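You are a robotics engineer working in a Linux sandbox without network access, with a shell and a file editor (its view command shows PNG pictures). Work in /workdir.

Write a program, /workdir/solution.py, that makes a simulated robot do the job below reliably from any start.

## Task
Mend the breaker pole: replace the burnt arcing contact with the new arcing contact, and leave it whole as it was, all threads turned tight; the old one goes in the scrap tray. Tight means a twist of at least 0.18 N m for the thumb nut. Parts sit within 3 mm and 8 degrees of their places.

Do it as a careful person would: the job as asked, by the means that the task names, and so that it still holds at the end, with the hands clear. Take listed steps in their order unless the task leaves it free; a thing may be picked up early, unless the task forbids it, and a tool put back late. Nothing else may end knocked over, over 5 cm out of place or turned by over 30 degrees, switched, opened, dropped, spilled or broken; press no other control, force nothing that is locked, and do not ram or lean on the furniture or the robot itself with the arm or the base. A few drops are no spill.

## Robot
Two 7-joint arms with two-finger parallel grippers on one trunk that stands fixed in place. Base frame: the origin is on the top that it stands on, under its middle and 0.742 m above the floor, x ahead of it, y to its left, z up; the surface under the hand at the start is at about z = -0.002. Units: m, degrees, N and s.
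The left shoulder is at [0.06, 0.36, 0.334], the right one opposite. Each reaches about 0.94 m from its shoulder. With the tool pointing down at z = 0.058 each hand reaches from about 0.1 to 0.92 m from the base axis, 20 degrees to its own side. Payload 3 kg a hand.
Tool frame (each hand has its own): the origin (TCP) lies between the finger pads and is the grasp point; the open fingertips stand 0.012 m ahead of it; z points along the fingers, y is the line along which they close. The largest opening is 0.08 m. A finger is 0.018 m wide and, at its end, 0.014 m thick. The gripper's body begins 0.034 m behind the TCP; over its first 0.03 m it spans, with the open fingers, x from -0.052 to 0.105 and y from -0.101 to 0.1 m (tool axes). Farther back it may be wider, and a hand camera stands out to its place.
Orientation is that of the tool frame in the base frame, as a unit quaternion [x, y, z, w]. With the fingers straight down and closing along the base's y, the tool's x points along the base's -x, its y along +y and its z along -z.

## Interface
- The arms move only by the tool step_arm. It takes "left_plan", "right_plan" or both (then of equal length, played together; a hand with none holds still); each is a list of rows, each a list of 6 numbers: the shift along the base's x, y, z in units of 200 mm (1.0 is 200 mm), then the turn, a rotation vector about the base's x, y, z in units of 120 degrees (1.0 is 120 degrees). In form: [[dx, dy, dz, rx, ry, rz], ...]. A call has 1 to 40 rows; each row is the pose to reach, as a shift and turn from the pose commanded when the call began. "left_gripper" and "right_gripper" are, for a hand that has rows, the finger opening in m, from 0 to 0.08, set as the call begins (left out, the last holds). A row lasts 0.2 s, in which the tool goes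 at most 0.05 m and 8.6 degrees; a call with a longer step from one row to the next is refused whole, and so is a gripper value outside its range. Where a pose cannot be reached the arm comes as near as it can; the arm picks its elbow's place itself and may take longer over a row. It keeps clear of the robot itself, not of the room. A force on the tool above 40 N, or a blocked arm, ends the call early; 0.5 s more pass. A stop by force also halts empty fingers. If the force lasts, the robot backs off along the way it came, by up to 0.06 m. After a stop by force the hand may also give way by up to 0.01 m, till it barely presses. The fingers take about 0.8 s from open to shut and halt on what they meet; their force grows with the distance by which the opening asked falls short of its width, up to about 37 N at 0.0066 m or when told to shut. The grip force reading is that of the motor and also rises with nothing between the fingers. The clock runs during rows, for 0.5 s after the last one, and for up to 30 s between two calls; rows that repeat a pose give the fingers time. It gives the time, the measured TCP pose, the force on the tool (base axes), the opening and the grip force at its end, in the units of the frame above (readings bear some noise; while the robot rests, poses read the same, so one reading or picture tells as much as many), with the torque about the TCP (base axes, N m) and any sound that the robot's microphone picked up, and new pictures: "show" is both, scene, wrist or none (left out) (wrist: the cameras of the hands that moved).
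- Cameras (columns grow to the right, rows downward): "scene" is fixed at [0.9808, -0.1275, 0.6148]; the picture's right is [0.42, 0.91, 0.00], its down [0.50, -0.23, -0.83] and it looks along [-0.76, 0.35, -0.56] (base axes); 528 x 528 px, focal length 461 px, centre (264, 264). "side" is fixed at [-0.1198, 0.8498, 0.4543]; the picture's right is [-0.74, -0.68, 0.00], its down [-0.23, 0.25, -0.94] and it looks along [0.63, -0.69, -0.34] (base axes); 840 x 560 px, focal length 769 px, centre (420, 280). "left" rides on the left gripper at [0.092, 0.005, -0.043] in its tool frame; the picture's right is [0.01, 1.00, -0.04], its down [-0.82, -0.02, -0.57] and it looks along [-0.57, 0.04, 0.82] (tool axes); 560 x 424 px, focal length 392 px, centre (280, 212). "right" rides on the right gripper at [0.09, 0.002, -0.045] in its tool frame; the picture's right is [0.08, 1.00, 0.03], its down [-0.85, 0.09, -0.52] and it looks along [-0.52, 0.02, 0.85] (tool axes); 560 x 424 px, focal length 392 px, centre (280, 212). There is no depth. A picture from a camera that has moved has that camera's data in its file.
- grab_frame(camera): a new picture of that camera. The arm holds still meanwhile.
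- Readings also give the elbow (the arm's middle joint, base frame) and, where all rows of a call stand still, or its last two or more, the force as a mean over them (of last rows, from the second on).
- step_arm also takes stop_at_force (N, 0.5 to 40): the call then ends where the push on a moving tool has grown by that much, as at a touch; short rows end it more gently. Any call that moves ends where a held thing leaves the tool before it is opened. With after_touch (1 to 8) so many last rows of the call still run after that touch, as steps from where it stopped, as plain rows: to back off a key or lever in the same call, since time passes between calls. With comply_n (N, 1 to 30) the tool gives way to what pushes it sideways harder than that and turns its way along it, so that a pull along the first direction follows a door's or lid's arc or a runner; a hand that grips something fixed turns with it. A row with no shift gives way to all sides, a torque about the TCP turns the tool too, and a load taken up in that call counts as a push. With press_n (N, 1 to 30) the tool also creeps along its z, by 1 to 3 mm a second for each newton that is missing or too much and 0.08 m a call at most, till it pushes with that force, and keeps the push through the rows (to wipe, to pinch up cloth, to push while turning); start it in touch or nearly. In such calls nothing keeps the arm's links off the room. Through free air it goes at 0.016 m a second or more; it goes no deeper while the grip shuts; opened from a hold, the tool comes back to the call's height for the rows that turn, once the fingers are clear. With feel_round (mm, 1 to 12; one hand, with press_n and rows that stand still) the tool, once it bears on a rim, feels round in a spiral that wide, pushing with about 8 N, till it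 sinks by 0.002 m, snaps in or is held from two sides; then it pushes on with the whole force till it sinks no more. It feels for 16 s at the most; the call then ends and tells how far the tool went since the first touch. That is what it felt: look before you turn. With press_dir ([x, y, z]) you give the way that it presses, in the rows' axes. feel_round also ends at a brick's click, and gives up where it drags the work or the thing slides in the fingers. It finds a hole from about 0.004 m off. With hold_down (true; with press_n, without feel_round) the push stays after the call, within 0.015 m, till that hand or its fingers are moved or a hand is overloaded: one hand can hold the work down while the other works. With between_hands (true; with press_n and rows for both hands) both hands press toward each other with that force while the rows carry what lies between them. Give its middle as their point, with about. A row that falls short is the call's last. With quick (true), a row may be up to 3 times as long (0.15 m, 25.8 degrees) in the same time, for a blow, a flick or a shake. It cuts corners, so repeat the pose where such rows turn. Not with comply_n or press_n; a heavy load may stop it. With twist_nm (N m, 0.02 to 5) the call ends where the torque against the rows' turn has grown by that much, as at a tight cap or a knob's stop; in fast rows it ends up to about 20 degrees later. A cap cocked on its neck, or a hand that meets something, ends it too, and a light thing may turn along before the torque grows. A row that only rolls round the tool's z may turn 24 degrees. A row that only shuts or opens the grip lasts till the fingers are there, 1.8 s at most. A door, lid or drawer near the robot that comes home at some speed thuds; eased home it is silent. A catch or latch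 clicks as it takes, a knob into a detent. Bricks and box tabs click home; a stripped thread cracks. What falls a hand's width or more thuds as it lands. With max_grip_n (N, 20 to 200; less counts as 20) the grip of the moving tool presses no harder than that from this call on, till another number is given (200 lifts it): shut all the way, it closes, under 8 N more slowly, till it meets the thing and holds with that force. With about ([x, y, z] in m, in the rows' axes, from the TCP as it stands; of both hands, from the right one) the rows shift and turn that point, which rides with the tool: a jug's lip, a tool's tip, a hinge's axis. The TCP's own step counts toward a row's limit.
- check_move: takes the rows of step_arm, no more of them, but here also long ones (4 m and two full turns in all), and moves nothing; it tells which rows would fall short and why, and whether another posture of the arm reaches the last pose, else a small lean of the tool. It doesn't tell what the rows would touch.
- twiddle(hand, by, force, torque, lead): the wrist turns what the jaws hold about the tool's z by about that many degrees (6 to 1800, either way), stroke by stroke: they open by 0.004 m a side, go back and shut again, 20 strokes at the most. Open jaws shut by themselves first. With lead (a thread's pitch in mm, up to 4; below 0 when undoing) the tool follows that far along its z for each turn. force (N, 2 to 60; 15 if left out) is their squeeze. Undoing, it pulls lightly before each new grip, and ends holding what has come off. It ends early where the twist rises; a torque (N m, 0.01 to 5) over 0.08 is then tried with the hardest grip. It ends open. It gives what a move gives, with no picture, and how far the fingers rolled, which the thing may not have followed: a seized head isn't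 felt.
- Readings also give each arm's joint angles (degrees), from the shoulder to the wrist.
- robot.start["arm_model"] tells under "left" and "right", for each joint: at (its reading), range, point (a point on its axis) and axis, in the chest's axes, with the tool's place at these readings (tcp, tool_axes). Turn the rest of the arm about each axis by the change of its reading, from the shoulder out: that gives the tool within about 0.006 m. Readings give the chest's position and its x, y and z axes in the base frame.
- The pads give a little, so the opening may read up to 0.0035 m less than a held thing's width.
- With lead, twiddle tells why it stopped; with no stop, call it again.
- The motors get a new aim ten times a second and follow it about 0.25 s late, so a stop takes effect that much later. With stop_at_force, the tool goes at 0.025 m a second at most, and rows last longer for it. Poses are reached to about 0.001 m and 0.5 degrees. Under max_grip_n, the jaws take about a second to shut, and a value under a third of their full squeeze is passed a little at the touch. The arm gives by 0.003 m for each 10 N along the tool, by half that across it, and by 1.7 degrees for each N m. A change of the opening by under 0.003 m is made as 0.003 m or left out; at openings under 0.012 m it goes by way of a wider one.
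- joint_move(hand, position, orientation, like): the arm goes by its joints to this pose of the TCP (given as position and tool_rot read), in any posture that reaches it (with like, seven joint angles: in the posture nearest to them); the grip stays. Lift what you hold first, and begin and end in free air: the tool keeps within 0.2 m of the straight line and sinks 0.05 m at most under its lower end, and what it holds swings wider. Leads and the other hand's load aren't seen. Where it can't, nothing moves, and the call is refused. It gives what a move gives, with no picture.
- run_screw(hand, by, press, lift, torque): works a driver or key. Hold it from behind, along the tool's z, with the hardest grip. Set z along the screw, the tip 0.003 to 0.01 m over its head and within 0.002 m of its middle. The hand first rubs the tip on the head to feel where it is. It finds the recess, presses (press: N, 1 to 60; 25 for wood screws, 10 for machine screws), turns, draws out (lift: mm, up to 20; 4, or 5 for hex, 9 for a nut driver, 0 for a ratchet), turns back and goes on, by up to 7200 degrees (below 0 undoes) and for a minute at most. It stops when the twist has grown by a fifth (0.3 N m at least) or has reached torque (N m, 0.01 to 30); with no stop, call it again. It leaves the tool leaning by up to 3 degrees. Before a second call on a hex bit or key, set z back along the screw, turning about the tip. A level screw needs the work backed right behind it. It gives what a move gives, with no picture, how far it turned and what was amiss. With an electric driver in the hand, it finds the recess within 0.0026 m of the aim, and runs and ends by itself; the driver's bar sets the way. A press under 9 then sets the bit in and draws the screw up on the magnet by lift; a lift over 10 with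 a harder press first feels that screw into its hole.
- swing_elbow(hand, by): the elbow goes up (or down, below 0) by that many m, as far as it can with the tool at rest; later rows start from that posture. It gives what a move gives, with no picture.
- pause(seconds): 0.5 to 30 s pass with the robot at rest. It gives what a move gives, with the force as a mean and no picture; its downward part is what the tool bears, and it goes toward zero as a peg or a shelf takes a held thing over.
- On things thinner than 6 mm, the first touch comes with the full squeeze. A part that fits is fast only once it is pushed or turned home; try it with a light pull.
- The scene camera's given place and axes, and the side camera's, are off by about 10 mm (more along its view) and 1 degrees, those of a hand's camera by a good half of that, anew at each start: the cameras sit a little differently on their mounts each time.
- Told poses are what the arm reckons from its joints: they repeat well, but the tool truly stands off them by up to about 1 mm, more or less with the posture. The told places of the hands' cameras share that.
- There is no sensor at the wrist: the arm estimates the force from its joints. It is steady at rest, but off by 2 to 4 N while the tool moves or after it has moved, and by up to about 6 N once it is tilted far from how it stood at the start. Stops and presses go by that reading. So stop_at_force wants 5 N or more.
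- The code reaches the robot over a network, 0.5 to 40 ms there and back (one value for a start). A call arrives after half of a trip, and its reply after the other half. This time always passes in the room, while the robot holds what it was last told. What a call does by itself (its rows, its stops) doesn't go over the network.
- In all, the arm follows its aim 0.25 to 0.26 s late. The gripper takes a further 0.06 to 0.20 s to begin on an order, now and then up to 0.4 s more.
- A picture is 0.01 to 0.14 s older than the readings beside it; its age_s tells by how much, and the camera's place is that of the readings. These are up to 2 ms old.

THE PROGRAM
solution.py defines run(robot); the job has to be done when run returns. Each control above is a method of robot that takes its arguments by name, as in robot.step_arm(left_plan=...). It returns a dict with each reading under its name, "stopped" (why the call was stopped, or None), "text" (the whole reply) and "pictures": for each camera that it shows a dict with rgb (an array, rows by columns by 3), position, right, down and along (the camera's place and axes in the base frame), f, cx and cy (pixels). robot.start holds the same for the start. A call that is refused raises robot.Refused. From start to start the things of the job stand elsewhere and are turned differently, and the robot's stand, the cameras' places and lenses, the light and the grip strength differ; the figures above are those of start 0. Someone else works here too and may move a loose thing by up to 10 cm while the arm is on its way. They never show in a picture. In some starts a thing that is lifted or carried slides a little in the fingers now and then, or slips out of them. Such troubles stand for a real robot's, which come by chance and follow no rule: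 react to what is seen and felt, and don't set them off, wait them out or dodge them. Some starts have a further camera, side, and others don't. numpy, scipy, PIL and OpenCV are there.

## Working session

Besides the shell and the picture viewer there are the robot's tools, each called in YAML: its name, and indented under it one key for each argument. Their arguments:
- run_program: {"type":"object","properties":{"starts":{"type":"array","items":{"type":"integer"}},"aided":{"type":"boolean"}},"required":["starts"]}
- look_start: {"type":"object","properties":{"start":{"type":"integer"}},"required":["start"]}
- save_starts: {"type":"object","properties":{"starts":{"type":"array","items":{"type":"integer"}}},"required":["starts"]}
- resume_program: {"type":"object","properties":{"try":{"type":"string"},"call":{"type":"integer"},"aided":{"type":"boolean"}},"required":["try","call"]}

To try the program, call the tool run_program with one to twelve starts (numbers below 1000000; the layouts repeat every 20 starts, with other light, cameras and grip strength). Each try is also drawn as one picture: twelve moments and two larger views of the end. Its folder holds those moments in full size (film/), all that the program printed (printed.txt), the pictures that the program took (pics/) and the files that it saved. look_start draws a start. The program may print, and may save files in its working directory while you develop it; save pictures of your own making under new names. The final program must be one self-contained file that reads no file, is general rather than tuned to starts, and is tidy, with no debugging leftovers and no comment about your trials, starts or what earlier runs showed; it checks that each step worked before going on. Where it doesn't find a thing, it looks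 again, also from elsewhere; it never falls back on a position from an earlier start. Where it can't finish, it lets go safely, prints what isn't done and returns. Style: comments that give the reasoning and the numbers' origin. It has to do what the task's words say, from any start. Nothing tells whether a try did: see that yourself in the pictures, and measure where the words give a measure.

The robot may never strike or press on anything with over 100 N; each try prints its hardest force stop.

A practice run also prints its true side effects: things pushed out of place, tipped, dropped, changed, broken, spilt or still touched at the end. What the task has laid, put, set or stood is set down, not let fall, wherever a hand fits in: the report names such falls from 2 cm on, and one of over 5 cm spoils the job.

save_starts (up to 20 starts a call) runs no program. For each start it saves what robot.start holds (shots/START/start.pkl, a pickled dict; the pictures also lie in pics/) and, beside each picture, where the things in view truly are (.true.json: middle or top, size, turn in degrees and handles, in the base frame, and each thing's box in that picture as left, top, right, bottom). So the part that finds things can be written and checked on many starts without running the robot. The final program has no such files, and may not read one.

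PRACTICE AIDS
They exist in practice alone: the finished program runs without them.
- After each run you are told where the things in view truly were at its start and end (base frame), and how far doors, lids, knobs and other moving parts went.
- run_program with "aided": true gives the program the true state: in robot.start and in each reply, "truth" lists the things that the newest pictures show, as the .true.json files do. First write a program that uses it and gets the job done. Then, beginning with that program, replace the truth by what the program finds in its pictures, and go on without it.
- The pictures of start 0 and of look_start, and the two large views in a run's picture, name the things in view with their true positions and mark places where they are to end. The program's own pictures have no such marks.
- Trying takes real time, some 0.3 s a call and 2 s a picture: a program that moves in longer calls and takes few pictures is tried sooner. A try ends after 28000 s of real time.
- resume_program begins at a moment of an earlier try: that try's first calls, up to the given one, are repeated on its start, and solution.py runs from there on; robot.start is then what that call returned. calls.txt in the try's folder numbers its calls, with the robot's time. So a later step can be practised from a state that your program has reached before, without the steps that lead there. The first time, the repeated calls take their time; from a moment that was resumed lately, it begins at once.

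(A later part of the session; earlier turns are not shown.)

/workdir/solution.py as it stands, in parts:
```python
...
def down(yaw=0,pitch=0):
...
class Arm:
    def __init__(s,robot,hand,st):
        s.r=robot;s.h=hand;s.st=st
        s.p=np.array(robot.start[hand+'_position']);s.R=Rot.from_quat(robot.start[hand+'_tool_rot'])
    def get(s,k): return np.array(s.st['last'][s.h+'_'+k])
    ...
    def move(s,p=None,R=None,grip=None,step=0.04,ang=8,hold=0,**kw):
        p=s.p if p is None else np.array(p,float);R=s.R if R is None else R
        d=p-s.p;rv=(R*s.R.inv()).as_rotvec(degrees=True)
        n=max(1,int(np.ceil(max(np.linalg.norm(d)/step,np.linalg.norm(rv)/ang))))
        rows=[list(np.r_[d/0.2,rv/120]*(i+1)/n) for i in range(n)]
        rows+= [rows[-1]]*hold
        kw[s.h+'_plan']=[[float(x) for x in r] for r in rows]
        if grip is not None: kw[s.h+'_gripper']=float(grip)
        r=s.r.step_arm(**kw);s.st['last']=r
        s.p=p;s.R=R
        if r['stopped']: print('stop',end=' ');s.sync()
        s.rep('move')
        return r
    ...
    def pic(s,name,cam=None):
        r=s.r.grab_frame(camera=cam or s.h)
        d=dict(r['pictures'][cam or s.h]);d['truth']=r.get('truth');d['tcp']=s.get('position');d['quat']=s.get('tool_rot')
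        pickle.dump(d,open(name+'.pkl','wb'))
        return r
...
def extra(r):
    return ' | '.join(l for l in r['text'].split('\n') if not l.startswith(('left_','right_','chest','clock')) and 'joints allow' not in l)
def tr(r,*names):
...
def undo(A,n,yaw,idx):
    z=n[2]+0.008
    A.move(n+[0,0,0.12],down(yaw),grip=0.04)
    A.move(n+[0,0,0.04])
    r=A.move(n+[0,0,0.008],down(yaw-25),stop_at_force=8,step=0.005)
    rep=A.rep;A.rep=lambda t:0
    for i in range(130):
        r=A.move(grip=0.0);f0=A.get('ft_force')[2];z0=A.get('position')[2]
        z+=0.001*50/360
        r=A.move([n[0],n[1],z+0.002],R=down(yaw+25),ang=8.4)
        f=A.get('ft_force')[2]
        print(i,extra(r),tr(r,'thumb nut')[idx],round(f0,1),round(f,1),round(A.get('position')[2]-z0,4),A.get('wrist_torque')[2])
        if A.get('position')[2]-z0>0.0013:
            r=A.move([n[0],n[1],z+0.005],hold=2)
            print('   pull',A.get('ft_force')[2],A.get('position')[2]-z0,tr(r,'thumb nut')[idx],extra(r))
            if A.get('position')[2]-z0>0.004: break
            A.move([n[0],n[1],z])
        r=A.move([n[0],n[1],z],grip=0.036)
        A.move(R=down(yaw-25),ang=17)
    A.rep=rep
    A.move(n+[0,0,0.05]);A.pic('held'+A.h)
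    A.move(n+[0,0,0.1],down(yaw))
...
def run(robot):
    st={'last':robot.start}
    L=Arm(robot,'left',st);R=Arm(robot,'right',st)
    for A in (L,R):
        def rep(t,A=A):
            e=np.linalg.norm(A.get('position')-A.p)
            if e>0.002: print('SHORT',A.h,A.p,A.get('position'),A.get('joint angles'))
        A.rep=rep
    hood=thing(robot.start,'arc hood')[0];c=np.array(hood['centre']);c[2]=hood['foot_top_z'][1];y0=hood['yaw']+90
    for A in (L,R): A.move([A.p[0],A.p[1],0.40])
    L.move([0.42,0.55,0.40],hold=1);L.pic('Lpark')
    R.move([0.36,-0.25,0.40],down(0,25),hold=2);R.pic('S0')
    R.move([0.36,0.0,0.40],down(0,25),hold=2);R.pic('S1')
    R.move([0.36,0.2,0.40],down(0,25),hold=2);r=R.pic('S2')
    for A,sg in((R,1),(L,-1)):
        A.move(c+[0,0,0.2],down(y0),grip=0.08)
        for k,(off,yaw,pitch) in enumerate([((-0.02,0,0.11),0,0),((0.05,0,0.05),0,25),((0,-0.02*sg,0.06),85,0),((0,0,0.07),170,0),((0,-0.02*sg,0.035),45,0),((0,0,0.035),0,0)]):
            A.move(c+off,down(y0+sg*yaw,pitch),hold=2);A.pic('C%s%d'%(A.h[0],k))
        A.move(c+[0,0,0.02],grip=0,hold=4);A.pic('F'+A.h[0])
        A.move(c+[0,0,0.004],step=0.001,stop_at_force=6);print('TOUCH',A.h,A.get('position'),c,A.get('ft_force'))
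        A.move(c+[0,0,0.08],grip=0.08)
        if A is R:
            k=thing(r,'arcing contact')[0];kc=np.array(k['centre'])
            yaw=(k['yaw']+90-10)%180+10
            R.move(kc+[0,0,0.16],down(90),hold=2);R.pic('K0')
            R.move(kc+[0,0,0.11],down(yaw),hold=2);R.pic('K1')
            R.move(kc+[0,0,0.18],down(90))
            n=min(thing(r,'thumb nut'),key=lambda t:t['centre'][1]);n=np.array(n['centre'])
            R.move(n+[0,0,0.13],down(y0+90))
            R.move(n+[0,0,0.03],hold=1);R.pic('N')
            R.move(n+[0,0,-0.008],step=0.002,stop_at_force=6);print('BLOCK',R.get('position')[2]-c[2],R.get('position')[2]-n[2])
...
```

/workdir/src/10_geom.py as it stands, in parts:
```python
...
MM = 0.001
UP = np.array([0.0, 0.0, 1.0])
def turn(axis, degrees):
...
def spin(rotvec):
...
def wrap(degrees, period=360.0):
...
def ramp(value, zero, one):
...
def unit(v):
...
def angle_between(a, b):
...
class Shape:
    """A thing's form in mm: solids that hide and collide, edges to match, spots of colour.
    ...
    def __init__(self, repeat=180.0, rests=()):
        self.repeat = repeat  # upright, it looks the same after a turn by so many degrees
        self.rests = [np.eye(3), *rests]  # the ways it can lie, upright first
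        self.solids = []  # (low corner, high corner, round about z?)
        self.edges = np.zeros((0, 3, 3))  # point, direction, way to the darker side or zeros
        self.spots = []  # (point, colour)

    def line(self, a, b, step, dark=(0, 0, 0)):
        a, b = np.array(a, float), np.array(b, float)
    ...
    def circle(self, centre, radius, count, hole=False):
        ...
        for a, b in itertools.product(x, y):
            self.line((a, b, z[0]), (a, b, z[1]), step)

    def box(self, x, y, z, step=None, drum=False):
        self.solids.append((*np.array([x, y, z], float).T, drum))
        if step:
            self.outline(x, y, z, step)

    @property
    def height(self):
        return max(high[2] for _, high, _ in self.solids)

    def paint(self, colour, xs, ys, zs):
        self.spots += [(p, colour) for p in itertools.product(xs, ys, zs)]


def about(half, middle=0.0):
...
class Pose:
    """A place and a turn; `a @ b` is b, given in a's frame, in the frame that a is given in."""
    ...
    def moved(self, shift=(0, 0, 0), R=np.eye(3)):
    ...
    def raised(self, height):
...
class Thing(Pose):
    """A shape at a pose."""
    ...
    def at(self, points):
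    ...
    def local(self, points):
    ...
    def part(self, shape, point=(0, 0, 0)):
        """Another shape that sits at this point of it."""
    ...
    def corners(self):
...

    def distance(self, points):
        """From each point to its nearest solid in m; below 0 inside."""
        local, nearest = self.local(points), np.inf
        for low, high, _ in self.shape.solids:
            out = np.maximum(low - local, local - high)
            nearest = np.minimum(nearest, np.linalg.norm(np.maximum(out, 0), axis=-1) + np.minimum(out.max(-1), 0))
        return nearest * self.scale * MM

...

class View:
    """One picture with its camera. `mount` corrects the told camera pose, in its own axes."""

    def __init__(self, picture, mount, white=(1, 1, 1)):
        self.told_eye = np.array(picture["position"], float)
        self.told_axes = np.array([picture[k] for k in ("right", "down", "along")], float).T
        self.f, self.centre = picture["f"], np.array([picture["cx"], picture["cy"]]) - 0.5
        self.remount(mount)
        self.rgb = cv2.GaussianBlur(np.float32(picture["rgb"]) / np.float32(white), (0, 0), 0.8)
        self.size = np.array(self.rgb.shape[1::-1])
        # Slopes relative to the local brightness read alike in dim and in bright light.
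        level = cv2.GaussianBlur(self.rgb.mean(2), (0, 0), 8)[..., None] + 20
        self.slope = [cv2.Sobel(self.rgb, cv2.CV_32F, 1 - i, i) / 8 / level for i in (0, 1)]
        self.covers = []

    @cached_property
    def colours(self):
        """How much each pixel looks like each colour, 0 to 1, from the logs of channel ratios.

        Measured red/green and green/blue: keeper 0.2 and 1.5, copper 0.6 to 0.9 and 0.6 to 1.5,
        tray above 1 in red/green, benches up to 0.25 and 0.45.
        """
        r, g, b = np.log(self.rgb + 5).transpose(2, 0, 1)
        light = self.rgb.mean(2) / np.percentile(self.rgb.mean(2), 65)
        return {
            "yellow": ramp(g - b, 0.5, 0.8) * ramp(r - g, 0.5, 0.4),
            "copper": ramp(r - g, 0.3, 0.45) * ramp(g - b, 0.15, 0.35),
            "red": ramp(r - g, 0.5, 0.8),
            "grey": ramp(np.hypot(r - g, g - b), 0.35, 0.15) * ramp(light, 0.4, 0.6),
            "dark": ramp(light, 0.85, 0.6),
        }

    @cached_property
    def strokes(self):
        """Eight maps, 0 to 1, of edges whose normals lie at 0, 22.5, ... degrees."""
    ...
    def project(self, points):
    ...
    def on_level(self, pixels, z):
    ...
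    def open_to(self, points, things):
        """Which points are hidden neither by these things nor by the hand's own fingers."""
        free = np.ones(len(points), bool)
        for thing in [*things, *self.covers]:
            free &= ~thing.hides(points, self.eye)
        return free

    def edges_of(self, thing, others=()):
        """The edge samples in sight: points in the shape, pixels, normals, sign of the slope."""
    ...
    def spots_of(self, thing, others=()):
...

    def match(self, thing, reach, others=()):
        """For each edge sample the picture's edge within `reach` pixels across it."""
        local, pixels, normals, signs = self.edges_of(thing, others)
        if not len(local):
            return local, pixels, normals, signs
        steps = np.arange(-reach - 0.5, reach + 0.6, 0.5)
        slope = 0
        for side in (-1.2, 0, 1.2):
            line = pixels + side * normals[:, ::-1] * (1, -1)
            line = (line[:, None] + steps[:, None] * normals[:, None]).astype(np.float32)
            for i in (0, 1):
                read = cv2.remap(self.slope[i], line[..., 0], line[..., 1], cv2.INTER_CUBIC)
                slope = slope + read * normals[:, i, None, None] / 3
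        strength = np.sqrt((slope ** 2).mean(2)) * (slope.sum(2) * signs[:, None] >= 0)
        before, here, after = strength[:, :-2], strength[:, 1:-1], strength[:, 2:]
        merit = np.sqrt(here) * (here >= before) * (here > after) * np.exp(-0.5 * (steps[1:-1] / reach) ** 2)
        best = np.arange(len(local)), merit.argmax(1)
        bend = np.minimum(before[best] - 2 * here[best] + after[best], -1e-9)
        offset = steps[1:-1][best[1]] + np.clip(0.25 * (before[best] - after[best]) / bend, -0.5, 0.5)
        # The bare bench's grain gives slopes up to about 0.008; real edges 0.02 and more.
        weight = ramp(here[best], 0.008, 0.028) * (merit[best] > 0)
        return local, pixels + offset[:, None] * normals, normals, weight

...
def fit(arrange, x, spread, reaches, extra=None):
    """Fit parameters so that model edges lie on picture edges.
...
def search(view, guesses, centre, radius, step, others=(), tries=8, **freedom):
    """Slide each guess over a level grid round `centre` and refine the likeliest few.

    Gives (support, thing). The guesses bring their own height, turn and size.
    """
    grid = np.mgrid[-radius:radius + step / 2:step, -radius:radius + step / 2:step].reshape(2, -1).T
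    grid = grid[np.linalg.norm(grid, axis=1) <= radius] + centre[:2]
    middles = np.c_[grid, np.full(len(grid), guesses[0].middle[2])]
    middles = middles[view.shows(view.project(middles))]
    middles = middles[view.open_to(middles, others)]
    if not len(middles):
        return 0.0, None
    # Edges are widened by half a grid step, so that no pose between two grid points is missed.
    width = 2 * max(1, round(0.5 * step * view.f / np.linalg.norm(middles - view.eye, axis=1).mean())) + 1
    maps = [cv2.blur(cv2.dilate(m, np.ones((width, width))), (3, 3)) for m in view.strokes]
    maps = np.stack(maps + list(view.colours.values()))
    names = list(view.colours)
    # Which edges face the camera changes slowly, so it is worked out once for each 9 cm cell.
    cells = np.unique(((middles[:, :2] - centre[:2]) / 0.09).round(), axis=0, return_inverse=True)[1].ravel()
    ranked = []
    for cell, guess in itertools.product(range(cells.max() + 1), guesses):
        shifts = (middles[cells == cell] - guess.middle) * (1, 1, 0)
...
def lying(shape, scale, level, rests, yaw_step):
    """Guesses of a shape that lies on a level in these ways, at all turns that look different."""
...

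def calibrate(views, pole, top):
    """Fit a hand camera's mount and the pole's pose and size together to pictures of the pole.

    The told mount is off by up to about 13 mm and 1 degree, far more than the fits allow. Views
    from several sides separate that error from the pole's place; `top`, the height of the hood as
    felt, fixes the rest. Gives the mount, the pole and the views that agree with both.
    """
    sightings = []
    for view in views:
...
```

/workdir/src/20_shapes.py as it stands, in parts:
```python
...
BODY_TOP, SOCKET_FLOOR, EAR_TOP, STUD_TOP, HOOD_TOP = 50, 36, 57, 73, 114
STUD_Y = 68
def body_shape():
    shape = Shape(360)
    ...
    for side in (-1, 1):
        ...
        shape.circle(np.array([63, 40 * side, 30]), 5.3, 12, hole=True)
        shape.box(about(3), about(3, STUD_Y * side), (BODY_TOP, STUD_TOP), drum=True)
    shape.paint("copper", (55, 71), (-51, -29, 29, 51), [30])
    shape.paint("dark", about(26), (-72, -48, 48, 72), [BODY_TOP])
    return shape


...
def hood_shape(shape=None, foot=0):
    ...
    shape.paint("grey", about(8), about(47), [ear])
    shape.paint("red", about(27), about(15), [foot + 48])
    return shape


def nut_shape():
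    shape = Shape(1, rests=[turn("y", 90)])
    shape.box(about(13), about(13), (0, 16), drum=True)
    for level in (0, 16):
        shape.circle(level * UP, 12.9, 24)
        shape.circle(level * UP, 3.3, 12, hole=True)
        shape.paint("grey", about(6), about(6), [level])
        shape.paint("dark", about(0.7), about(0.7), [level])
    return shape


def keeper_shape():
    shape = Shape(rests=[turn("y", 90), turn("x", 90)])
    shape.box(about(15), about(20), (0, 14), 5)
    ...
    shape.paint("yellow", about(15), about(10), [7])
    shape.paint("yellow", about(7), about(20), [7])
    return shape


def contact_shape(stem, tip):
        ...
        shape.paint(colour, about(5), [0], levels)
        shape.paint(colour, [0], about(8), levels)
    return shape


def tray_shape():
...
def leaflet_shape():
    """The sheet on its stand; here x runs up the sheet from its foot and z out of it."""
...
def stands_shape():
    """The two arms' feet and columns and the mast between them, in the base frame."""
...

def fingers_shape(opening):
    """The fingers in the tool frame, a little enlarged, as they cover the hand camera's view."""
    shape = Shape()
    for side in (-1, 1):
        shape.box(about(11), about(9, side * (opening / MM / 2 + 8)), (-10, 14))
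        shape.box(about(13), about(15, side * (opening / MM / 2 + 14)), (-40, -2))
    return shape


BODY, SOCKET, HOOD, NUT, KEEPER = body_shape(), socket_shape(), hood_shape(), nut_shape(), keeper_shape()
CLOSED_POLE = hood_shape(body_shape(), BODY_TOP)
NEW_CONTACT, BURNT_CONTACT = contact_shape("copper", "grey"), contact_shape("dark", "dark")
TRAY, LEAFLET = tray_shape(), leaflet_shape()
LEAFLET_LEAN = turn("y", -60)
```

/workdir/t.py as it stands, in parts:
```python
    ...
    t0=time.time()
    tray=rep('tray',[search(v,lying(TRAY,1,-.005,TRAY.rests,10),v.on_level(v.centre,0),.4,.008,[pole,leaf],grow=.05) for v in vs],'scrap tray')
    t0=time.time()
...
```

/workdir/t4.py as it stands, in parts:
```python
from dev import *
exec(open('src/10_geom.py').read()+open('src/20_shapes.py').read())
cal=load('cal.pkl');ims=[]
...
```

```bash
cd /workdir && cp solution.py collect.py && python - <<'E'
s=open('src/10_geom.py').read()
a=s.index("    def distance(self, points):");b=s.index("class View:")
s=s[:a]+'''    def twins(self):
        """Itself and the poses that it can't be told from; of a round thing, one each 30 degrees."""
        step = max(self.shape.repeat, 30)
        return [self.moved(R=spin(self.R[:, 2] * np.radians(a))) for a in np.arange(0, 360, step)]

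    def crossings(self, points, ends, grow):
        """For each solid, grown by so many mm: at which share of their length lines enter and leave it."""
        start = self.local(points)
        ray = self.local(ends) - start + 1e-9
        for low, high, drum in self.shape.solids:
            low, high = low - grow, high + grow
            a, b = (low - start) / ray, (high - start) / ray
            enter, leave = np.minimum(a, b).max(1), np.maximum(a, b).min(1)
            if drum:
                off, way = (start - (low + high) / 2)[:, :2], ray[:, :2]
                square = (way ** 2).sum(1)
                nearest = -(off * way).sum(1) / square
                room = ((high - low)[0] / 2) ** 2 - ((off + nearest[:, None] * way) ** 2).sum(1)
                half = np.sqrt(np.maximum(room, 0) / square)
                enter, leave = np.maximum(enter, nearest - half), np.minimum(leave, nearest + half)
            yield enter, leave

    def hides(self, points, eye, grow=-0.25):
        """Which points lie behind its solids; shrunk a little so that their own edges show."""
        return np.any([np.maximum(a, 0) < np.minimum(b, 1) for a, b in self.crossings(points, eye, grow)], 0)

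    def over(self, points, margin=0.0):
        """How far in m it stands above each point, when widened by the margin; -inf beside it."""
        grow = margin / (self.scale * MM) * np.sqrt(np.maximum(1 - self.R[2] ** 2, 0))
        return np.max([np.where(a < b, b, -np.inf) for a, b in self.crossings(points, points + UP, grow)], 0)


'''+s[b:]
s=s.replace('''        for thing in [*things, *self.covers]:
            free &= ~thing.hides(points, self.eye)
        return free''','''        for thing in things:
            free &= ~thing.hides(points, self.eye)
        return free''').replace('''        free = np.ones(len(points), bool)
''','''        free = ~self.fingers.hides(points, self.eye, grow=2)
''').replace("        self.covers = []\n","        self.fingers = fingers\n").replace("def __init__(self, picture, mount, white=(1, 1, 1)):","def __init__(self, picture, mount, white, fingers):")
s=s.replace('''    @property
    def height(self):''','''    @cached_property
    def skin(self):
        """Points all over its solids, at most 15 mm apart, to test for collisions."""
        points = []
        for low, high, _ in self.solids:
            ticks = [np.linspace(a, b, 2 + int((b - a) / 15)) for a, b in zip(low, high)]
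            grid = np.array(list(itertools.product(*ticks)))
            points.append(grid[((grid == low) | (grid == high)).any(1)])
        return np.concatenate(points)

    @property
    def height(self):''')
s=s.replace('''"copper": ramp(r - g, 0.3, 0.45) * ramp(g - b, 0.15, 0.35),''','''"copper": ramp(r - g, 0.22, 0.38) * ramp(g - b, 0.1, 0.25),''')
s=s.replace('''            "dark": ramp''','''            "plain": ramp(r - g, 0.38, 0.22),
            "dark": ramp''')
s=s.replace('''        self.spots = []  # (point, colour)
''','''        self.spots = []  # (point, colour)
        self.grips = []  # (height of the TCP, yaw of the fingers' line from y, width), best first
''')
s=s.replace('''    middles = middles[view.open_to(middles, others)]
''','''    middles = middles[view.open_to(middles, others)]
    if radius > 0.05:  # far from where it was, it can't be inside another thing
        for other in others:
            middles = middles[other.over(middles) < 0]
''')
open('src/10_geom.py','w').write(s)

s=open('src/20_shapes.py').read()
a=s.index("def nut_shape");b=s.index("def keeper_shape")
s=s[:a]+'''def nut_shape():
    shape = Shape(1, rests=[turn("y", 90)])
    shape.box(about(7), about(7), (0, 5), drum=True)
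    shape.box(about(13), about(13), (5, 16), drum=True)
    shape.circle(5 * UP, 12.9, 24)
    shape.circle(16 * UP, 12.9, 24)
    shape.circle(16 * UP, 3.3, 16, hole=True)
    shape.paint("grey", about(6), about(6), [16])
    shape.grips = [(18.5, 0, 26)]
    return shape


'''+s[b:]
s=s.replace('''    shape.paint("red", about(27), about(15), [foot + 48])
''','''    shape.paint("red", about(27), about(15), [foot + 48])
    shape.grips = [(48, 0, 60), (48, 90, 54)]
''')
s=s.replace('''    shape.paint("yellow", about(7), about(20), [7])
''','''    shape.paint("yellow", about(7), about(20), [7])
    shape.grips = [(15.5, 0, 40), (15.5, 90, 30)]
''')
s=s.replace('''        shape.paint(colour, [0], about(8), levels)
''','''        shape.paint(colour, [0], about(8), levels)
    shape.grips = [(40, 0, 16), (40, 90, 10)]
''')
s=s.replace('contact_shape("copper", "grey")','contact_shape("copper", "plain")')
s=s.replace('''(BODY_TOP, STUD_TOP), drum=True)
''','''(BODY_TOP, STUD_TOP), drum=True)
        shape.circle(np.array([0, STUD_Y * side, STUD_TOP]), 2.7, 10)
''')
a=s.index("def fingers_shape");b=s.index("BODY, SOCKET, HOOD")
s=s[:a]+'''def fingers_shape(opening):
    """The fingers in the tool frame."""
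    shape = Shape()
    for side in (-1, 1):
        shape.box(about(9), about(7, side * (opening / MM / 2 + 7)), (-10, 12))
        shape.box(about(11), about(13, side * (opening / MM / 2 + 14)), (-38, -4))
    return shape


def palm_shape():
    """The rest of the hand in the tool frame: its body, the block on its back, camera and wrist."""
    shape = Shape(360)
    shape.box(about(20), about(101), (-45, -34))
    shape.box(about(32), about(101), (-105, -45))
    shape.box((-52, -32), about(25), (-89, -45))
    shape.box((20, 105), about(25), (-78, -34))
    shape.box(about(59), about(59), (-220, -135))
    return shape


'''+s[b:]
s=s.replace("TRAY, LEAFLET = tray_shape(), leaflet_shape()","TRAY, LEAFLET, STANDS, PALM = tray_shape(), leaflet_shape(), stands_shape(), palm_shape()")
open('src/20_shapes.py','w').write(s)
E
cat > src/30_arm.py <<'E'


DOWN = turn("y", 180)
TIP = 12.4 * MM  # shut fingertips touch this far ahead of the TCP
WIDE = 0.08


class Mishap(Exception):
    """A step went wrong in a way that another try may mend."""


class Stuck(Exception):
    """The job can't be finished."""


def hand_pose(p, yaw=0.0, pitch=0.0):
    """Fingers down; at a pitch of about 30 degrees it is the camera that looks straight down."""
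    return Pose(p, turn("z", yaw) @ turn("y", pitch) @ DOWN)


class Bench(dict):
    """The things that are known to stand on the bench, by name."""

    level = 0.0

    def others(self, *names):
        return [thing for name, thing in self.items() if name not in names]

    def over(self, points, margin=0.0, but=()):
        """How far each point has to rise to be above the bench and all that is within the margin."""
        return np.max([self.level - points[:, 2], *(t.over(points, margin) for t in self.others(*but))], 0)


class Arm:
    def __init__(self, robot, name, bench):
        self.robot, self.name, self.bench = robot, name, bench
        self.side = 1 if name == "left" else -1
        self.shoulder = np.array([0.06, 0.36 * self.side])
        self.mount, self.white = np.zeros(6), np.ones(3)
        self.pole = None  # where this arm, with its own small errors, finds the pole
        self.held = None  # the thing between the fingers, in the tool frame
        self.held_width = 0.0
        self.read(robot.start)
        self.aim = self.pose  # rows count from the commanded pose, which a load parts from the true one

    def read(self, reply):
        self.pose = Pose(reply[self.name + "_position"], Rotation.from_quat(reply[self.name + "_tool_rot"]).as_matrix())
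        self.opening, self.force = reply[self.name + "_opening"], np.array(reply[self.name + "_ft_force"])
        self.stopped, self.text = reply.get("stopped"), reply.get("text", "")

    def look(self):
        picture = self.robot.grab_frame(camera=self.name)["pictures"][self.name]
        return View(picture, self.mount, self.white, Thing(fingers_shape(self.opening), self.pose.p, self.pose.R))

    def rows(self, poses):
        rows, turned = [], np.zeros(3)
        for pose in poses:
            short = Rotation.from_matrix(pose.R @ self.aim.R.T).as_rotvec(degrees=True)
            turned = min((short, short - 360 * unit(short)), key=lambda v: np.linalg.norm(v - turned))
            rows.append(np.r_[(pose.p - self.aim.p) / 0.2, turned / 120].tolist())
        return {self.name + "_plan": rows}

    def play(self, poses, opening=None, **options):
        """Go through the poses, one a row. Tells whether it got to the end without a stop."""
        if opening is not None:
            options[self.name + "_gripper"] = float(min(opening, WIDE))
        for i in range(0, len(poses), 20):  # 20 rows turn by less than half a turn
            self.read(self.robot.step_arm(**self.rows(poses[i:i + 20]), **options))
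            self.aim = self.pose if self.stopped else poses[i:i + 20][-1]
            if self.held is not None and self.opening < self.held_width - 4 * MM:
                raise Mishap("it slipped out of the fingers")
            if self.stopped:
                return False
        return True

    def line(self, pose, step=0.03, rest=0, **options):
        shift, turned = pose.p - self.aim.p, Rotation.from_matrix(pose.R @ self.aim.R.T).as_rotvec()
        count = int(max(np.linalg.norm(shift) / step, np.degrees(np.linalg.norm(turned)) / 8.4)) + 1
        poses = [self.aim.moved(shift * t, spin(turned * t)) for t in np.arange(1, count + 1) / count]
        return self.play(poses + poses[-1:] * rest, **options)

    def grip(self, opening):
        self.play([self.aim], opening)

    def touch(self, pose, step=1.5 * MM):
        """Go slowly toward the pose; tells whether something was in the way. The force reading
        wanders by up to 4 N, so 7 N is the lightest touch that is sure."""
        return not self.line(pose, step, rest=1, stop_at_force=7)

    def settle(self, pose):
        """In free air: joint friction leaves the tool up to 1 mm off, and nudges take most of that away."""
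        for _ in range(4):
            if np.linalg.norm((pose.p - self.pose.p)[:2]) < 0.35 * MM and angle_between(pose.R, self.pose.R) < 0.3:
                break
            self.aim = self.pose
            self.line(pose, rest=1)

    def roll(self, pose):
        """The middle of the yaws that the wrist covers at this place, and the pose's yaw from that."""
        x, y = pose.p[:2] - self.shoulder
        middle = np.degrees(np.arctan2(y, x)) - 45 * self.side
        return middle, wrap(pose.yaw - middle)

    def strain(self, pose):
        """0 well within reach, 1 at its limit: the wrist, 0.21 m behind the TCP, gets from 0.30 to
        0.78 m from the shoulder and rolls 164 degrees each way."""
        radius = np.linalg.norm((pose.p - 0.21 * pose.R[:, 2])[:2] - self.shoulder)
        return max(0, (0.35 - radius) / 0.06, (radius - 0.73) / 0.06, (abs(self.roll(pose)[1]) - 135) / 25)

    def skin(self, opening=None):
        """Points of the hand and its load in the tool frame."""
        fingers = fingers_shape(self.opening if opening is None else opening)
        load = [] if self.held is None else [self.held.at(self.held.shape.skin)]
        return np.concatenate([PALM.skin * MM, fingers.skin * MM, *load])

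    def headroom(self, poses):
        """How far these poses have to rise to be safe at speed: 15 mm from all that is known, and
        above the tallest loose thing, wherever someone may have put it."""
        skin = self.skin()
        points = np.concatenate([pose.p + skin @ pose.R.T for pose in poses])
        return max(self.bench.over(points, 0.015).max() + 0.015, self.bench.level + 0.08 - points[:, 2].min(), 0)

    def across(self, start, end):
        """Poses from start to end, bent round the shoulder and turning the way that the wrist allows."""
        yaws = np.array([sum(self.roll(pose)) for pose in (start, end)])
        leans = np.array([Rotation.from_matrix(turn("z", -q.yaw) @ q.R @ DOWN).as_rotvec() for q in (start, end)])
        degrees = abs(yaws[1] - yaws[0]) + np.degrees(np.linalg.norm(leans[1] - leans[0]))
        count = int(max(np.linalg.norm(end.p - start.p) / 0.03, degrees / 8)) + 1
        nearest = min(0.34, *(np.linalg.norm(pose.p[:2] - self.shoulder) for pose in (start, end)))
        poses = []
        for t in np.arange(count + 1) / count:
            share = np.array([1 - t, t])
            p = share @ [start.p, end.p]
            p[:2] = self.shoulder + unit(p[:2] - self.shoulder) * max(np.linalg.norm(p[:2] - self.shoulder), nearest)
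            poses.append(Pose(p, turn("z", share @ yaws) @ spin(share @ leans) @ DOWN))
        return poses

    def route(self, start, end):
        """The level part of the way, as low as is safe."""
        height = max(start.p[2], end.p[2])
        poses = self.across(start.raised(height - start.p[2]), end.raised(height - end.p[2]))
        rise = self.headroom(poses)
        return [pose.raised(rise) for pose in poses]

    def reaches(self, *stops):
        poses = []
        for start, end in zip((self.aim, *stops), stops):
            route = self.route(start, end)
            poses += [*route[:-1:len(route) // 8 + 1], route[-1], end]
        try:
            return "fall short" not in self.robot.check_move(**self.rows(poses))["text"]
        except self.robot.Refused:
            return False

    def travel(self, pose, opening=None):
        """Up, across and down to the pose; the last part, among the things, gently."""
        self.aim = self.pose
        if opening is not None and abs(min(opening, WIDE) - self.opening) > 2 * MM:
            self.line(self.aim.raised(self.headroom([self.aim])))
            self.grip(opening)
        route = self.route(self.aim, pose)
        low = pose.raised(self.headroom([pose]))
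        if not (self.line(route[0]) and self.play(route[1:]) and self.near(route[-1], 0.015)):
            raise Mishap(f"the {self.name} arm didn't get across")
        self.line(low, rest=2)
        if low.p[2] > pose.p[2] and self.near(low, 0.015):
            self.touch(pose, 4 * MM)
        if not self.near(pose, 0.015):
            raise Mishap(f"the {self.name} arm didn't get down")

    def near(self, pose, distance):
        return np.linalg.norm(pose.p - self.pose.p) < distance and angle_between(pose.R, self.pose.R) < 5
E
cat > src/40_job.py <<'E'


HOVER = 0.06  # from this far above its grasp a thing is in the middle of the hand camera's picture
SEEN = 0.6  # support from which a close look counts as a sighting
THREAD = 6 * MM  # six turns of 1 mm
SWING = 25  # degrees each way that the hand can roll beside the hood, with 7 to spare
PARTS = {  # shape, seat on the pole and yaw; that of the nuts puts the hand's camera outward
    "left nut": (NUT, (0, STUD_Y, EAR_TOP), -90),
    "right nut": (NUT, (0, -STUD_Y, EAR_TOP), 90),
    "hood": (HOOD, (0, 0, BODY_TOP), 0),
    "keeper": (KEEPER, (0, 0, BODY_TOP), 0),
    "burnt contact": (BURNT_CONTACT, (0, 0, SOCKET_FLOOR), 0),
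    "new contact": (NEW_CONTACT, (0, 0, SOCKET_FLOOR), 0),
}


def best(sightings):
    return max(sightings, key=lambda sighting: sighting[0], default=(0.0, None))


class Job:
    def __init__(self, robot):
        self.robot = robot
        self.bench = Bench(stands=Thing(STANDS, (0, 0, 0), np.eye(3)))
        self.right, self.left = self.arms = [Arm(robot, name, self.bench) for name in ("right", "left")]
        self.arm = self.right

    def seat(self, name):
        shape, point, yaw = PARTS[name]
        return self.bench["pole"].part(shape, point).moved(R=turn("z", yaw))

    def rest(self, arm):
        arm.travel(hand_pose((0.42, 0.55 * arm.side, 0.40)))

    def use(self, arm):
        """One arm works while the other waits aside."""
        if arm is not self.arm:
            self.rest(self.arm)
            if arm.pole is not None:
                self.shift_bench(arm.pole.p - self.arm.pole.p)
            self.arm = arm

    def shift_bench(self, shift):
        self.bench.update({name: thing.moved(shift) for name, thing in self.bench.items()})
        self.bench.level += shift[2]

    def survey(self):
        for arm in self.arms:  # the hands may start just behind the leaflet, whose top is below 0.3 m
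            arm.line(arm.aim.raised(0.40 - arm.aim.p[2]))
        self.rest(self.left)
        arm, views = self.right, []
        for y in (-0.25, 0, 0.22):
            arm.travel(hand_pose((0.36, y, 0.40), pitch=25))
            views.append(arm.look())
        guesses = [Thing(CLOSED_POLE, (0, 0, 0), turn("z", yaw), scale)
                   for yaw in range(-24, 25, 6) for scale in (0.9, 0.97, 1.04, 1.11)]
        support, pole = best(search(v, guesses, v.on_level(v.centre, 0), 0.2, 0.008, grow=0.1) for v in views)
        if support < SEEN:
            raise Stuck("the pole isn't in sight")
        guesses = [Thing(LEAFLET, (0, 0, 0), turn("z", yaw) @ LEAFLET_LEAN, scale)
                   for yaw in range(-40, 41, 4) for scale in (0.97, 1.04, 1.11)]
        support, leaflet = best(search(v, guesses, pole.at((200, 0, 0)), 0.3, 0.012, [pole], grow=0.1) for v in views)
        self.bench.update(pole=pole, leaflet=leaflet)
        self.calibrate(pole, views)
        pole = arm.pole
        self.bench.level = pole.p[2]
        self.bench["pole"] = pole.part(BODY)
        self.bench.update({name: self.seat(name) for name in PARTS if name != "new contact"})
        views = [View(v.picture, arm.mount, arm.white, v.fingers) for v in views]
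        guesses = [g.raised(pole.p[2]) for g in guesses]
        support, leaflet = best(search(v, guesses, leaflet.middle, 0.04, 0.008, [pole], grow=0.1) for v in views)
        self.bench["leaflet"] = leaflet
        self.bench["tray"] = best(self.scan(v, "tray", TRAY, 1.0, TRAY.rests) for v in views)[1]
        self.bench["new contact"] = best(self.scan(v, "new contact", NEW_CONTACT, pole.scale, [np.eye(3)]) for v in views)[1]
        self.use(self.left)
        self.calibrate(pole, [])
        self.shift_bench(self.left.pole.p - pole.p)

    def calibrate(self, pole, views):
        arm, views = self.arm, list(views)
        top = pole.at((0, 0, HOOD_TOP))
        for x, y, z, yaw, pitch in ((-0.02, 0, 0.11, 0, 0), (0.05, 0, 0.06, 0, 25), (0, 0.02, 0.06, 85, 0),
                                    (0, 0, 0.07, 170, 0), (0, 0.02, 0.05, 45, 0), (0, 0, 0.05, 0, 0)):
            pose = hand_pose(top + (x, y * arm.side, z), pole.yaw - yaw * arm.side, pitch)
            arm.travel(pose.raised(arm.headroom([pose])))
            views.append(arm.look())
        arm.grip(0)
        if not arm.touch(hand_pose(top - 0.02 * UP, pole.yaw), 1.2 * MM):
            raise Stuck("the hood isn't where it was seen")
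        height = arm.pose.p[2] - TIP
        arm.line(arm.aim.raised(0.04))
        arm.mount, arm.pole, agreeing = calibrate(views, pole, height)
        if len(agreeing) < 5:
            raise Stuck(f"the {arm.name} camera's pictures of the pole don't agree")
        greys = np.concatenate([view.colour_of(arm.pole, "grey") for view in agreeing])
        arm.white = np.median(greys / greys.mean(1, keepdims=True), 0)

    def scan(self, view, name, shape, scale, rests):
        guesses = lying(shape, scale, self.bench.level, rests, 15)
        step = 0.008 if shape is TRAY else 0.003
        return search(view, guesses, view.on_level(view.centre, 0), 0.4, step, self.bench.others(name),
                      grow=0.05 if shape is TRAY else 0)

    def hiders(self, name):
        thing = self.bench[name]
        return [t for t in self.bench.others(name) if t.over(thing.p[None])[0] < 0 or t.shape is KEEPER]

    def sight(self, name):
        """Look from where the hand is; tells whether the thing is in the picture, and notes its pose."""
        view, thing = self.arm.look(), self.bench[name]
        guesses = [thing.moved(R=turn("z", yaw)) for yaw in (-20, -10, 0, 10, 20) if abs(yaw) < thing.shape.repeat]
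        support, seen = search(view, guesses, thing.middle, 0.012, 0.002, self.hiders(name), tries=4,
                               grow=0.05 if thing.shape is TRAY else 0)
        if support < SEEN:
            support, seen = self.scan(view, name, thing.shape, thing.scale, thing.shape.rests)
        self.note(name, view, support, seen)
        if support >= SEEN:
            self.bench[name] = min(seen.twins(), key=lambda twin: angle_between(twin.R, thing.R))
        return support >= SEEN

    def note(self, *what):
        pass

    def hunt(self, name):
        thing = self.bench[name]
        for height, yaw in itertools.product((0.2, 0.35), (0, 90, -90)):
            pose = hand_pose((*thing.p[:2], height), sum(self.arm.roll(thing)[:1]) + yaw, 25)
            pose = pose.moved(-0.085 * unit(pose.R[:, 0] * (1, 1, 0)))
            pose = pose.raised(self.arm.headroom([pose]))
            if self.arm.strain(pose) < 1 and self.arm.reaches(pose):
                self.arm.travel(pose, WIDE)
                if self.sight(name):
                    return
        raise Stuck(f"the {name} can't be found")

    def fits(self, name, pose, opening, margin):
        points = pose.p + self.arm.skin(opening) @ pose.R.T
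        return self.bench.over(points, margin, [name]).max() < -0.5 * MM

    def plan(self, name, goals):
        thing, options = self.bench[name], []
        for twin, (height, yaw, width), pitch in itertools.product(thing.twins(), thing.shape.grips, (0, -20, 20, -45, 45)):
            grasp = hand_pose(height * thing.scale * MM * UP, yaw, pitch)
            take = twin @ grasp
            if take.tilt < 125:
                continue
            for (cost, goal), arm in itertools.product(goals, self.arms):
                put = goal @ grasp
                strain = max(arm.strain(take), arm.strain(put))
                if strain < 1:
                    cost += 3 * abs(pitch) + yaw / 3 + 40 * strain + 15 * (arm is not self.arm) + abs(wrap(put.yaw - take.yaw)) / 8
                    options.append((cost, arm, twin, grasp, width * thing.scale * MM, goal))
        options.sort(key=lambda option: option[0])
        for margin, gap in ((0.008, 0.016), (0.002, 0.008)):
            checks = 0
            for _, arm, twin, grasp, width, goal in options[:400]:
                if checks < 8 and all(self.fits(name, t @ grasp, width + gap, margin) for t in (twin, goal)):
                    self.use(arm)
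                    checks += 1
                    if arm.reaches(twin @ grasp, goal @ grasp):
                        self.bench[name] = self.bench[name].moved(R=twin.R @ thing.R.T)
                        return grasp, width, width + gap, goal
        raise Stuck(f"no way to take the {name}")

    def seated(self, name):
        return np.linalg.norm((self.bench[name].p - self.seat(name).p) * (1, 1, 0.3)) < 4 * MM and self.bench[name].tilt < 8

    def pick(self, name, goals):
        for _ in range(6):
            grasp, width, opening, goal = self.plan(name, goals())
            arm, expected = self.arm, self.bench[name]
            arm.travel((expected @ grasp).raised(HOVER), opening)
            if not self.sight(name):
                self.hunt(name)
            elif np.linalg.norm(self.bench[name].p - expected.p) < 5 * MM and angle_between(self.bench[name].R, expected.R) < 6:
                break
        else:
            raise Stuck(f"the {name} isn't seen twice in one place")
        thing, seated = self.bench[name], self.seated(name)
        if seated and thing.shape is NUT:
            thing = self.seat(name)
        take = thing @ grasp
        if arm.touch(take.raised(0.03), 4 * MM):
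            raise Mishap("something was in the fingers' way")
        arm.settle(take.raised(0.03))
        if arm.touch(take, 3 * MM):
            raise Mishap("something was in the fingers' way")
        arm.settle(take)
        if seated and thing.shape is NUT:
            held = self.unscrew(thing, grasp, opening)
        else:
            before = arm.pose
            arm.grip(0)
            held = before.inverse @ thing
        if abs(arm.opening - width) > 3.5 * MM:
            arm.grip(opening)
            raise Mishap("the fingers didn't close on it")
        # The pads centre the thing between them and turn it square to them.
        ideal = grasp.inverse @ Thing(thing.shape, (0, 0, 0), np.eye(3), thing.scale)
        arm.held, arm.held_width = ideal.moved((held.p - ideal.p) * (1, 0, 1)), arm.opening
        self.carried = name
        del self.bench[name]
        arm.line(arm.aim.raised(0.04 if seated else 0.02), 2 * MM, rest=1)
        self.check_hold()
        return goal, opening

    def check_hold(self):
        arm = self.arm
        view = arm.look()
        def placed(x):
            return arm.pose @ Pose((x[0], 0, x[1]), turn("y", x[2])) @ arm.held
        x = fit(lambda x: [(view, placed(x), ())], np.zeros(3), (0.002, 0.002, 3), (8, 4, 2))
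        self.note("held", view, view.support(placed(x)), placed(x), x)
        return view

    def unscrew(self, nut, grasp, opening):
        arm, take = self.arm, nut @ grasp
        for stroke in range(90):
            here = take.raised(min(stroke * 2 * SWING / 360 * MM, THREAD))
            arm.line(here.moved(R=turn("z", -SWING)))
            arm.grip(0)
            before = arm.pose
            arm.line(here.moved(2 * MM * UP, turn("z", SWING)))
            if arm.pose.p[2] - before.p[2] > 1.2 * MM:
                arm.line(arm.aim.raised(3 * MM), rest=2)
                if arm.pose.p[2] - before.p[2] > 3.8 * MM:
                    self.note("strokes", stroke)
                    return before.inverse @ nut.raised(THREAD)
            arm.line(here.moved(R=turn("z", SWING)))
            arm.grip(opening)
        raise Stuck("a nut doesn't come off")

    def release(self, name, opening, thing=None):
        arm = self.arm
        self.bench[name], arm.held = thing or arm.pose @ arm.held, None
        arm.grip(opening)
        arm.aim = arm.pose
        arm.line(arm.aim.raised(HOVER), 0.015, rest=2)

    def set_down(self, name, goal, opening):
        arm = self.arm
        put = goal @ arm.held.inverse
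        arm.travel(put.raised(0.075))
        self.check_hold()
        if not arm.touch(put.raised(0.012), 4 * MM):
            arm.touch(put.raised(-0.008))
        self.note("down", arm.pose.p - put.p)
        self.release(name, opening, goal)
        if not self.sight(name):
            self.hunt(name)

    def free_spots(self, name):
        thing, pole = self.bench[name], self.bench["pole"]
        grid = np.mgrid[0.16:0.6:0.02, -0.45:0.45:0.02].reshape(2, -1).T
        grid = np.c_[grid, np.full(len(grid), self.bench.level + MM)]
        spots = []
        for yaw in (0,) if thing.shape is NUT else (0, -45, 45):
            there = Thing(thing.shape, (0, 0, 0), turn("z", thing.yaw + yaw), thing.scale)
            outline = np.unique(there.at(thing.shape.skin).round(2) * (1, 1, 0), axis=0)
            points = (grid[:, None] + outline).reshape(-1, 3)
            crowded = [(self.bench.over(points, m, [name]) > 0).reshape(len(grid), -1).any(1) for m in (0.03, 0.05, 0.08)]
            cost = 200 * np.linalg.norm(grid - thing.p, axis=1) + 30 * crowded[1] + 15 * crowded[2]
            spots += [(c, there.moved(p - MM * UP)) for c, p in zip(cost[~crowded[0]], grid[~crowded[0]])]
        spots.sort(key=lambda spot: spot[0] + 40 * self.arm.strain(hand_pose(spot[1].p, self.arm.roll(spot[1])[0])))
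        return spots[:40]

    def tray_spots(self, name):
        tray, thing = self.bench["tray"], self.bench.get(name) or self.arm.held
        return [(np.hypot(x, y) / 2, Thing(thing.shape, tray.at((x, y, 4)), turn("z", tray.yaw + yaw), thing.scale))
                for x, y, yaw in itertools.product((0, -15, 15), (0, -25, 25), (0, 90, 180, 270))]

    def take_off(self, name):
        self.set_down(name, *self.pick(name, lambda: self.free_spots(name)))

    def scrap(self, name):
        goal, opening = self.pick(name, lambda: self.tray_spots(name))
        self.set_down(name, goal, opening)
        self.sight("tray")

    def put_on(self, name):
        _, opening = self.pick(name, lambda: [(0, self.seat(name))])
        arm, seat = self.arm, self.seat(name)
        entry = {NUT: 16, HOOD: 23, KEEPER: 34, NEW_CONTACT: 14}[seat.shape] * seat.scale * MM
        stop = THREAD if seat.shape is NUT else 0
        arm.travel((seat @ arm.held.inverse).raised(HOVER))
        view = self.check_hold()
        put = seat @ arm.held.inverse
        arm.touch(put.raised(entry + 8 * MM), 4 * MM)
        arm.settle(put.raised(entry + 8 * MM))
        arm.touch(put.raised(stop - 8 * MM))
        self.note("insert", arm.pose.p - put.raised(stop).p)
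        if arm.pose.p[2] - put.p[2] - stop > 5 * MM:
            raise Stuck("it didn't go in")
        if seat.shape in (KEEPER, NEW_CONTACT):
            start = arm.aim
            arm.play([arm.aim] * 12, press_n=28)
            self.note("press", arm.pose.p - put.p, arm.force)
        if seat.shape is NUT:
            self.screw(name, opening)
        self.release(name, opening, seat)
        self.sight(name)

    def screw(self, name, opening):
        arm, seat = self.arm, self.seat(name)
        take = seat @ hand_pose(NUT.grips[0][0] * seat.scale * MM * UP)
        self.bench[name], arm.held = seat, None
        tight = 0
        for stroke in range(90):
            here = take.raised(max(THREAD - stroke * 2 * SWING / 360 * MM, 0))
            arm.grip(opening)
            if stroke > 43:
                arm.line(here.moved(R=turn("z", 10)))
                arm.read(self.robot.twiddle(hand=arm.name, by=20, force=40, torque=0.35, lead=1))
                arm.aim = arm.pose
                self.note("twiddle", arm.pose.yaw - here.yaw, arm.opening)
                tight = tight + 1 if "twist" in (arm.stopped or "") else 0
                if tight == 3:
                    return
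                arm.grip(opening)
            arm.line(here.moved(R=turn("z", SWING)))
            arm.grip(0)
            arm.line(here.moved(-MM * UP, turn("z", -SWING)))
        raise Stuck("a nut doesn't get tight")

    def mend(self):
        self.survey()
        for name in ("left nut", "right nut", "hood", "keeper"):
            self.take_off(name)
        self.scrap("burnt contact")
        for name in ("new contact", "keeper", "hood", "right nut", "left nut"):
            self.put_on(name)
        self.rest(self.arm)


def run(robot):
    job = Job(robot)
    try:
        job.mend()
    except (Stuck, Mishap) as trouble:
        print("not done:", trouble)
E
python - <<'E'
s=open('/workdir/src/10_geom.py').read()
s=s.replace('''        self.told_eye = np''','''        self.picture = picture
        self.told_eye = np''')
s=s.replace('''    def match(self, thing''','''    def colour_of(self, thing, colour):
        """The picture's RGB values at the spots of the thing that are of this colour."""
        points, colours = self.spots_of(thing)
        u, v = self.project(points[[c == colour for c in colours]]).round().astype(int).T
        return self.rgb[v, u]

    def match(self, thing''')
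open('/workdir/src/10_geom.py','w').write(s)
E
cat > devlog.py <<'E'


# ---- DEV ONLY ----
import pickle, time, traceback, os
np.set_printoptions(suppress=True, linewidth=200, precision=2)
_LOG = open("log.txt", "w")
_S = dict(n=0, clock=0.0, truth=None, pics=0, ims=0, rel=None)
_TN = {"left nut": "thumb nut", "right nut": "thumb nut", "hood": "arc hood", "keeper": "contact keeper", "burnt contact": "burnt arcing contact", "new contact": "arcing contact", "tray": "scrap tray"}
def log(*a):
    print("[%d %.0f]" % (_S["n"], _S["clock"]), *a, file=_LOG, flush=True)
def _centre(t):
    l = t.local(t.corners()); return t.at((l.min(0) + l.max(0)) / 2)
def _true(name, t):
    c = [x for x in (_S["truth"] or []) if x["name"] == _TN.get(name) and "centre" in x]
    if not c or t is None: return ""
    x = min(c, key=lambda x: np.linalg.norm(x["centre"] - _centre(t)))
    return "ERR %s yaw %.1f tilt %s" % (((_centre(t) - x["centre"]) * 1e3).round(1), wrap(t.yaw - x["yaw"] - 90, 180), x.get("tilt"))
class _Robot:
    def __init__(s, r): s.r = r; s.start = r.start; s.Refused = r.Refused; s.job = None
    def __getattr__(s, k):
        f = getattr(s.r, k)
        def g(**kw):
            _S["n"] += 1
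            try: r = f(**kw)
            except s.Refused as e:
                log("REFUSED", k, e); raise
            _S["clock"] = r.get("clock", _S["clock"]); _S["truth"] = r.get("truth", _S["truth"])
            if k == "grab_frame": _S["pics"] += 1
            ex = " | ".join(l for l in r["text"].split("\n") if l and not l.startswith(("left_", "right_", "chest", "clock", "truth")) and "joints allow" not in l and "every row" not in l)
            if ex and k != "grab_frame": log("   ", k, ex[:330])
            j = s.job
            if j and j.arm.held is not None and _S["truth"] and k == "step_arm":
                a = j.arm; P = Pose(r[a.name + "_position"], Rotation.from_quat(r[a.name + "_tool_rot"]).as_matrix())
                log("      carry z%.3f op %.1f" % (P.p[2], r[a.name + "_opening"] * 1e3), _true(j.carried, P @ a.held))
            return r
        return g
def _draw(view, things):
    im = np.clip(view.rgb * 1.3, 0, 255).astype(np.uint8)
    for t in things:
        if t is not None:
            for p in view.edges_of(t)[1]: cv2.circle(im, tuple((p * 16).astype(int)), 14, (0, 255, 0), -1, cv2.LINE_AA, 4)
    return im
def _note(self, what, *a):
    if a and isinstance(a[0], View):
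        v, q, t = a[:3]; _S["ims"] += 1; f = "%02d_%s" % (_S["ims"], what.replace(" ", "_"))
        cv2.imwrite(f + ".png", _draw(v, [t])[..., ::-1])
        ser = lambda t: t and ([k for k, x in globals().items() if x is t.shape], t.p, t.R, t.scale)
        pickle.dump(dict(pic=dict(v.picture), mount=self.arm.mount, white=self.arm.white, pose=(self.arm.pose.p, self.arm.pose.R), opening=self.arm.opening, held=ser(self.arm.held), thing=ser(t), bench={k: ser(x) for k, x in self.bench.items()}, level=self.bench.level, truth=_S["truth"]), open(f + ".pkl", "wb"))
        log(f, "%.2f" % q, t and ((t.p * 1e3).round(1), round(float(t.yaw), 1), round(float(t.tilt))), _true(self.carried if what == "held" else what, t), *[x * [1e3, 1e3, 1] if isinstance(x, np.ndarray) else x for x in a[3:]])
    else:
        log(what, *[x * 1e3 if i == 0 and isinstance(x, np.ndarray) else x for i, x in enumerate(a)])
Job.note = _note
def _wrap(cls, k, after=None):
    f = getattr(cls, k, None)
    if f is None: return
    def g(self, *a, **kw):
        t0 = time.process_time()
        if not after: log(">>", k, *[x for x in a if isinstance(x, str)])
        try: r = f(self, *a, **kw)
        except (Mishap, Stuck) as e:
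            if not getattr(e, "seen", 0): log("!!", type(e).__name__, e); e.seen = 1
            raise
        if after: log(k, "%.1fs" % (time.process_time() - t0), *after(self, r, *a))
        return r
    setattr(cls, k, g)
for k in ("take_off", "scrap", "put_on", "hunt"): _wrap(Job, k)
_wrap(Job, "calibrate", lambda s, r, *a: (s.arm.name, s.arm.mount[:3] * 1e3, np.degrees(s.arm.mount[3:]), s.arm.pole.p * 1e3, round(s.arm.pole.yaw, 2), round(s.arm.pole.scale, 4), s.arm.white))
_wrap(Job, "survey", lambda s, r: [(k, t and (t.p * 1e3).round(), t and round(float(t.yaw)), _true(k, t)) for k, t in s.bench.items() if k in ("leaflet", "tray", "new contact", "hood")])
_wrap(Job, "plan", lambda s, r, *a: (a[0], s.arm.name, r and ("grasp yaw %.0f tilt %.0f" % (r[0].yaw, 180 - r[0].tilt), "goal", (r[3].p * 1e3).round(), round(float(r[3].yaw)))))
_run, _init = run, Job.__init__
def _i(self, robot): _init(self, robot); robot.job = self
Job.__init__ = _i
def run(robot):
    t0 = time.time()
    try: _run(_Robot(robot))
    except Exception:
        log(traceback.format_exc()); print(traceback.format_exc()[-600:])
    print("calls %d clock %.0f pics %d real %.0f cpu %.0f" % (_S["n"], _S["clock"], _S["pics"], time.time() - t0, time.process_time()))
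E
cat > build.sh <<'E'
#!/bin/bash
# build.sh [final]
cd /workdir; cat src/*.py > solution.py; [ "$1" = final ] || cat devlog.py >> solution.py; python -m py_compile solution.py && wc -l solution.py
E
chmod +x build.sh; ./build.sh
```

```text
1191 solution.py
```

run_program:
  starts: [0]
  aided: true

```text
start 0: the program ran to its end; ended at 929 s after 683 calls; force stops 1, the hardest at 40 N; side effects: pole contact is still touched; picture: runs/011_start0/film.png
truly, at the start (base frame, m): arcing contact middle [0.266, 0.347, 0.022], turned 10.0 degrees; arc hood middle [0.341, 0.145, 0.079], turned -88.0 degrees; thumb nut middle [0.339, 0.212, 0.062], turned -88.0 degrees; thumb nut middle [0.344, 0.077, 0.062], turned -88.0 degrees; pole scrap top [0.372, -0.115, 0.002], turned -105.0 degrees; leaflet middle [0.625, 0.045, 0.124], turned -80.0 degrees; scrap tray middle [0.372, -0.115, 0.013], turned -105.0 degrees
truly, at the end (base frame, m): arcing contact middle [0.341, 0.145, 0.094], turned -88.0 degrees; arc hood middle [0.24, 0.15, 0.03], turned -88.0 degrees; contact keeper middle [0.461, 0.01, 0.005], turned -88.0 degrees; thumb nut middle [0.4, 0.35, 0.006], turned -71.0 degrees; thumb nut middle [0.22, 0.01, 0.006], turned -70.0 degrees; burnt arcing contact middle [0.369, -0.115, 0.025], turned -105.0 degrees; pole scrap top [0.372, -0.115, 0.002], turned -105.0 degrees; scrap tray middle [0.372, -0.115, 0.013], turned -105.0 degrees; leaflet middle [0.625, 0.045, 0.124], turned -80.0 degrees
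not done: the right arm didn't get across
calls 683 clock 929 pics 38 real 883 cpu 31
```

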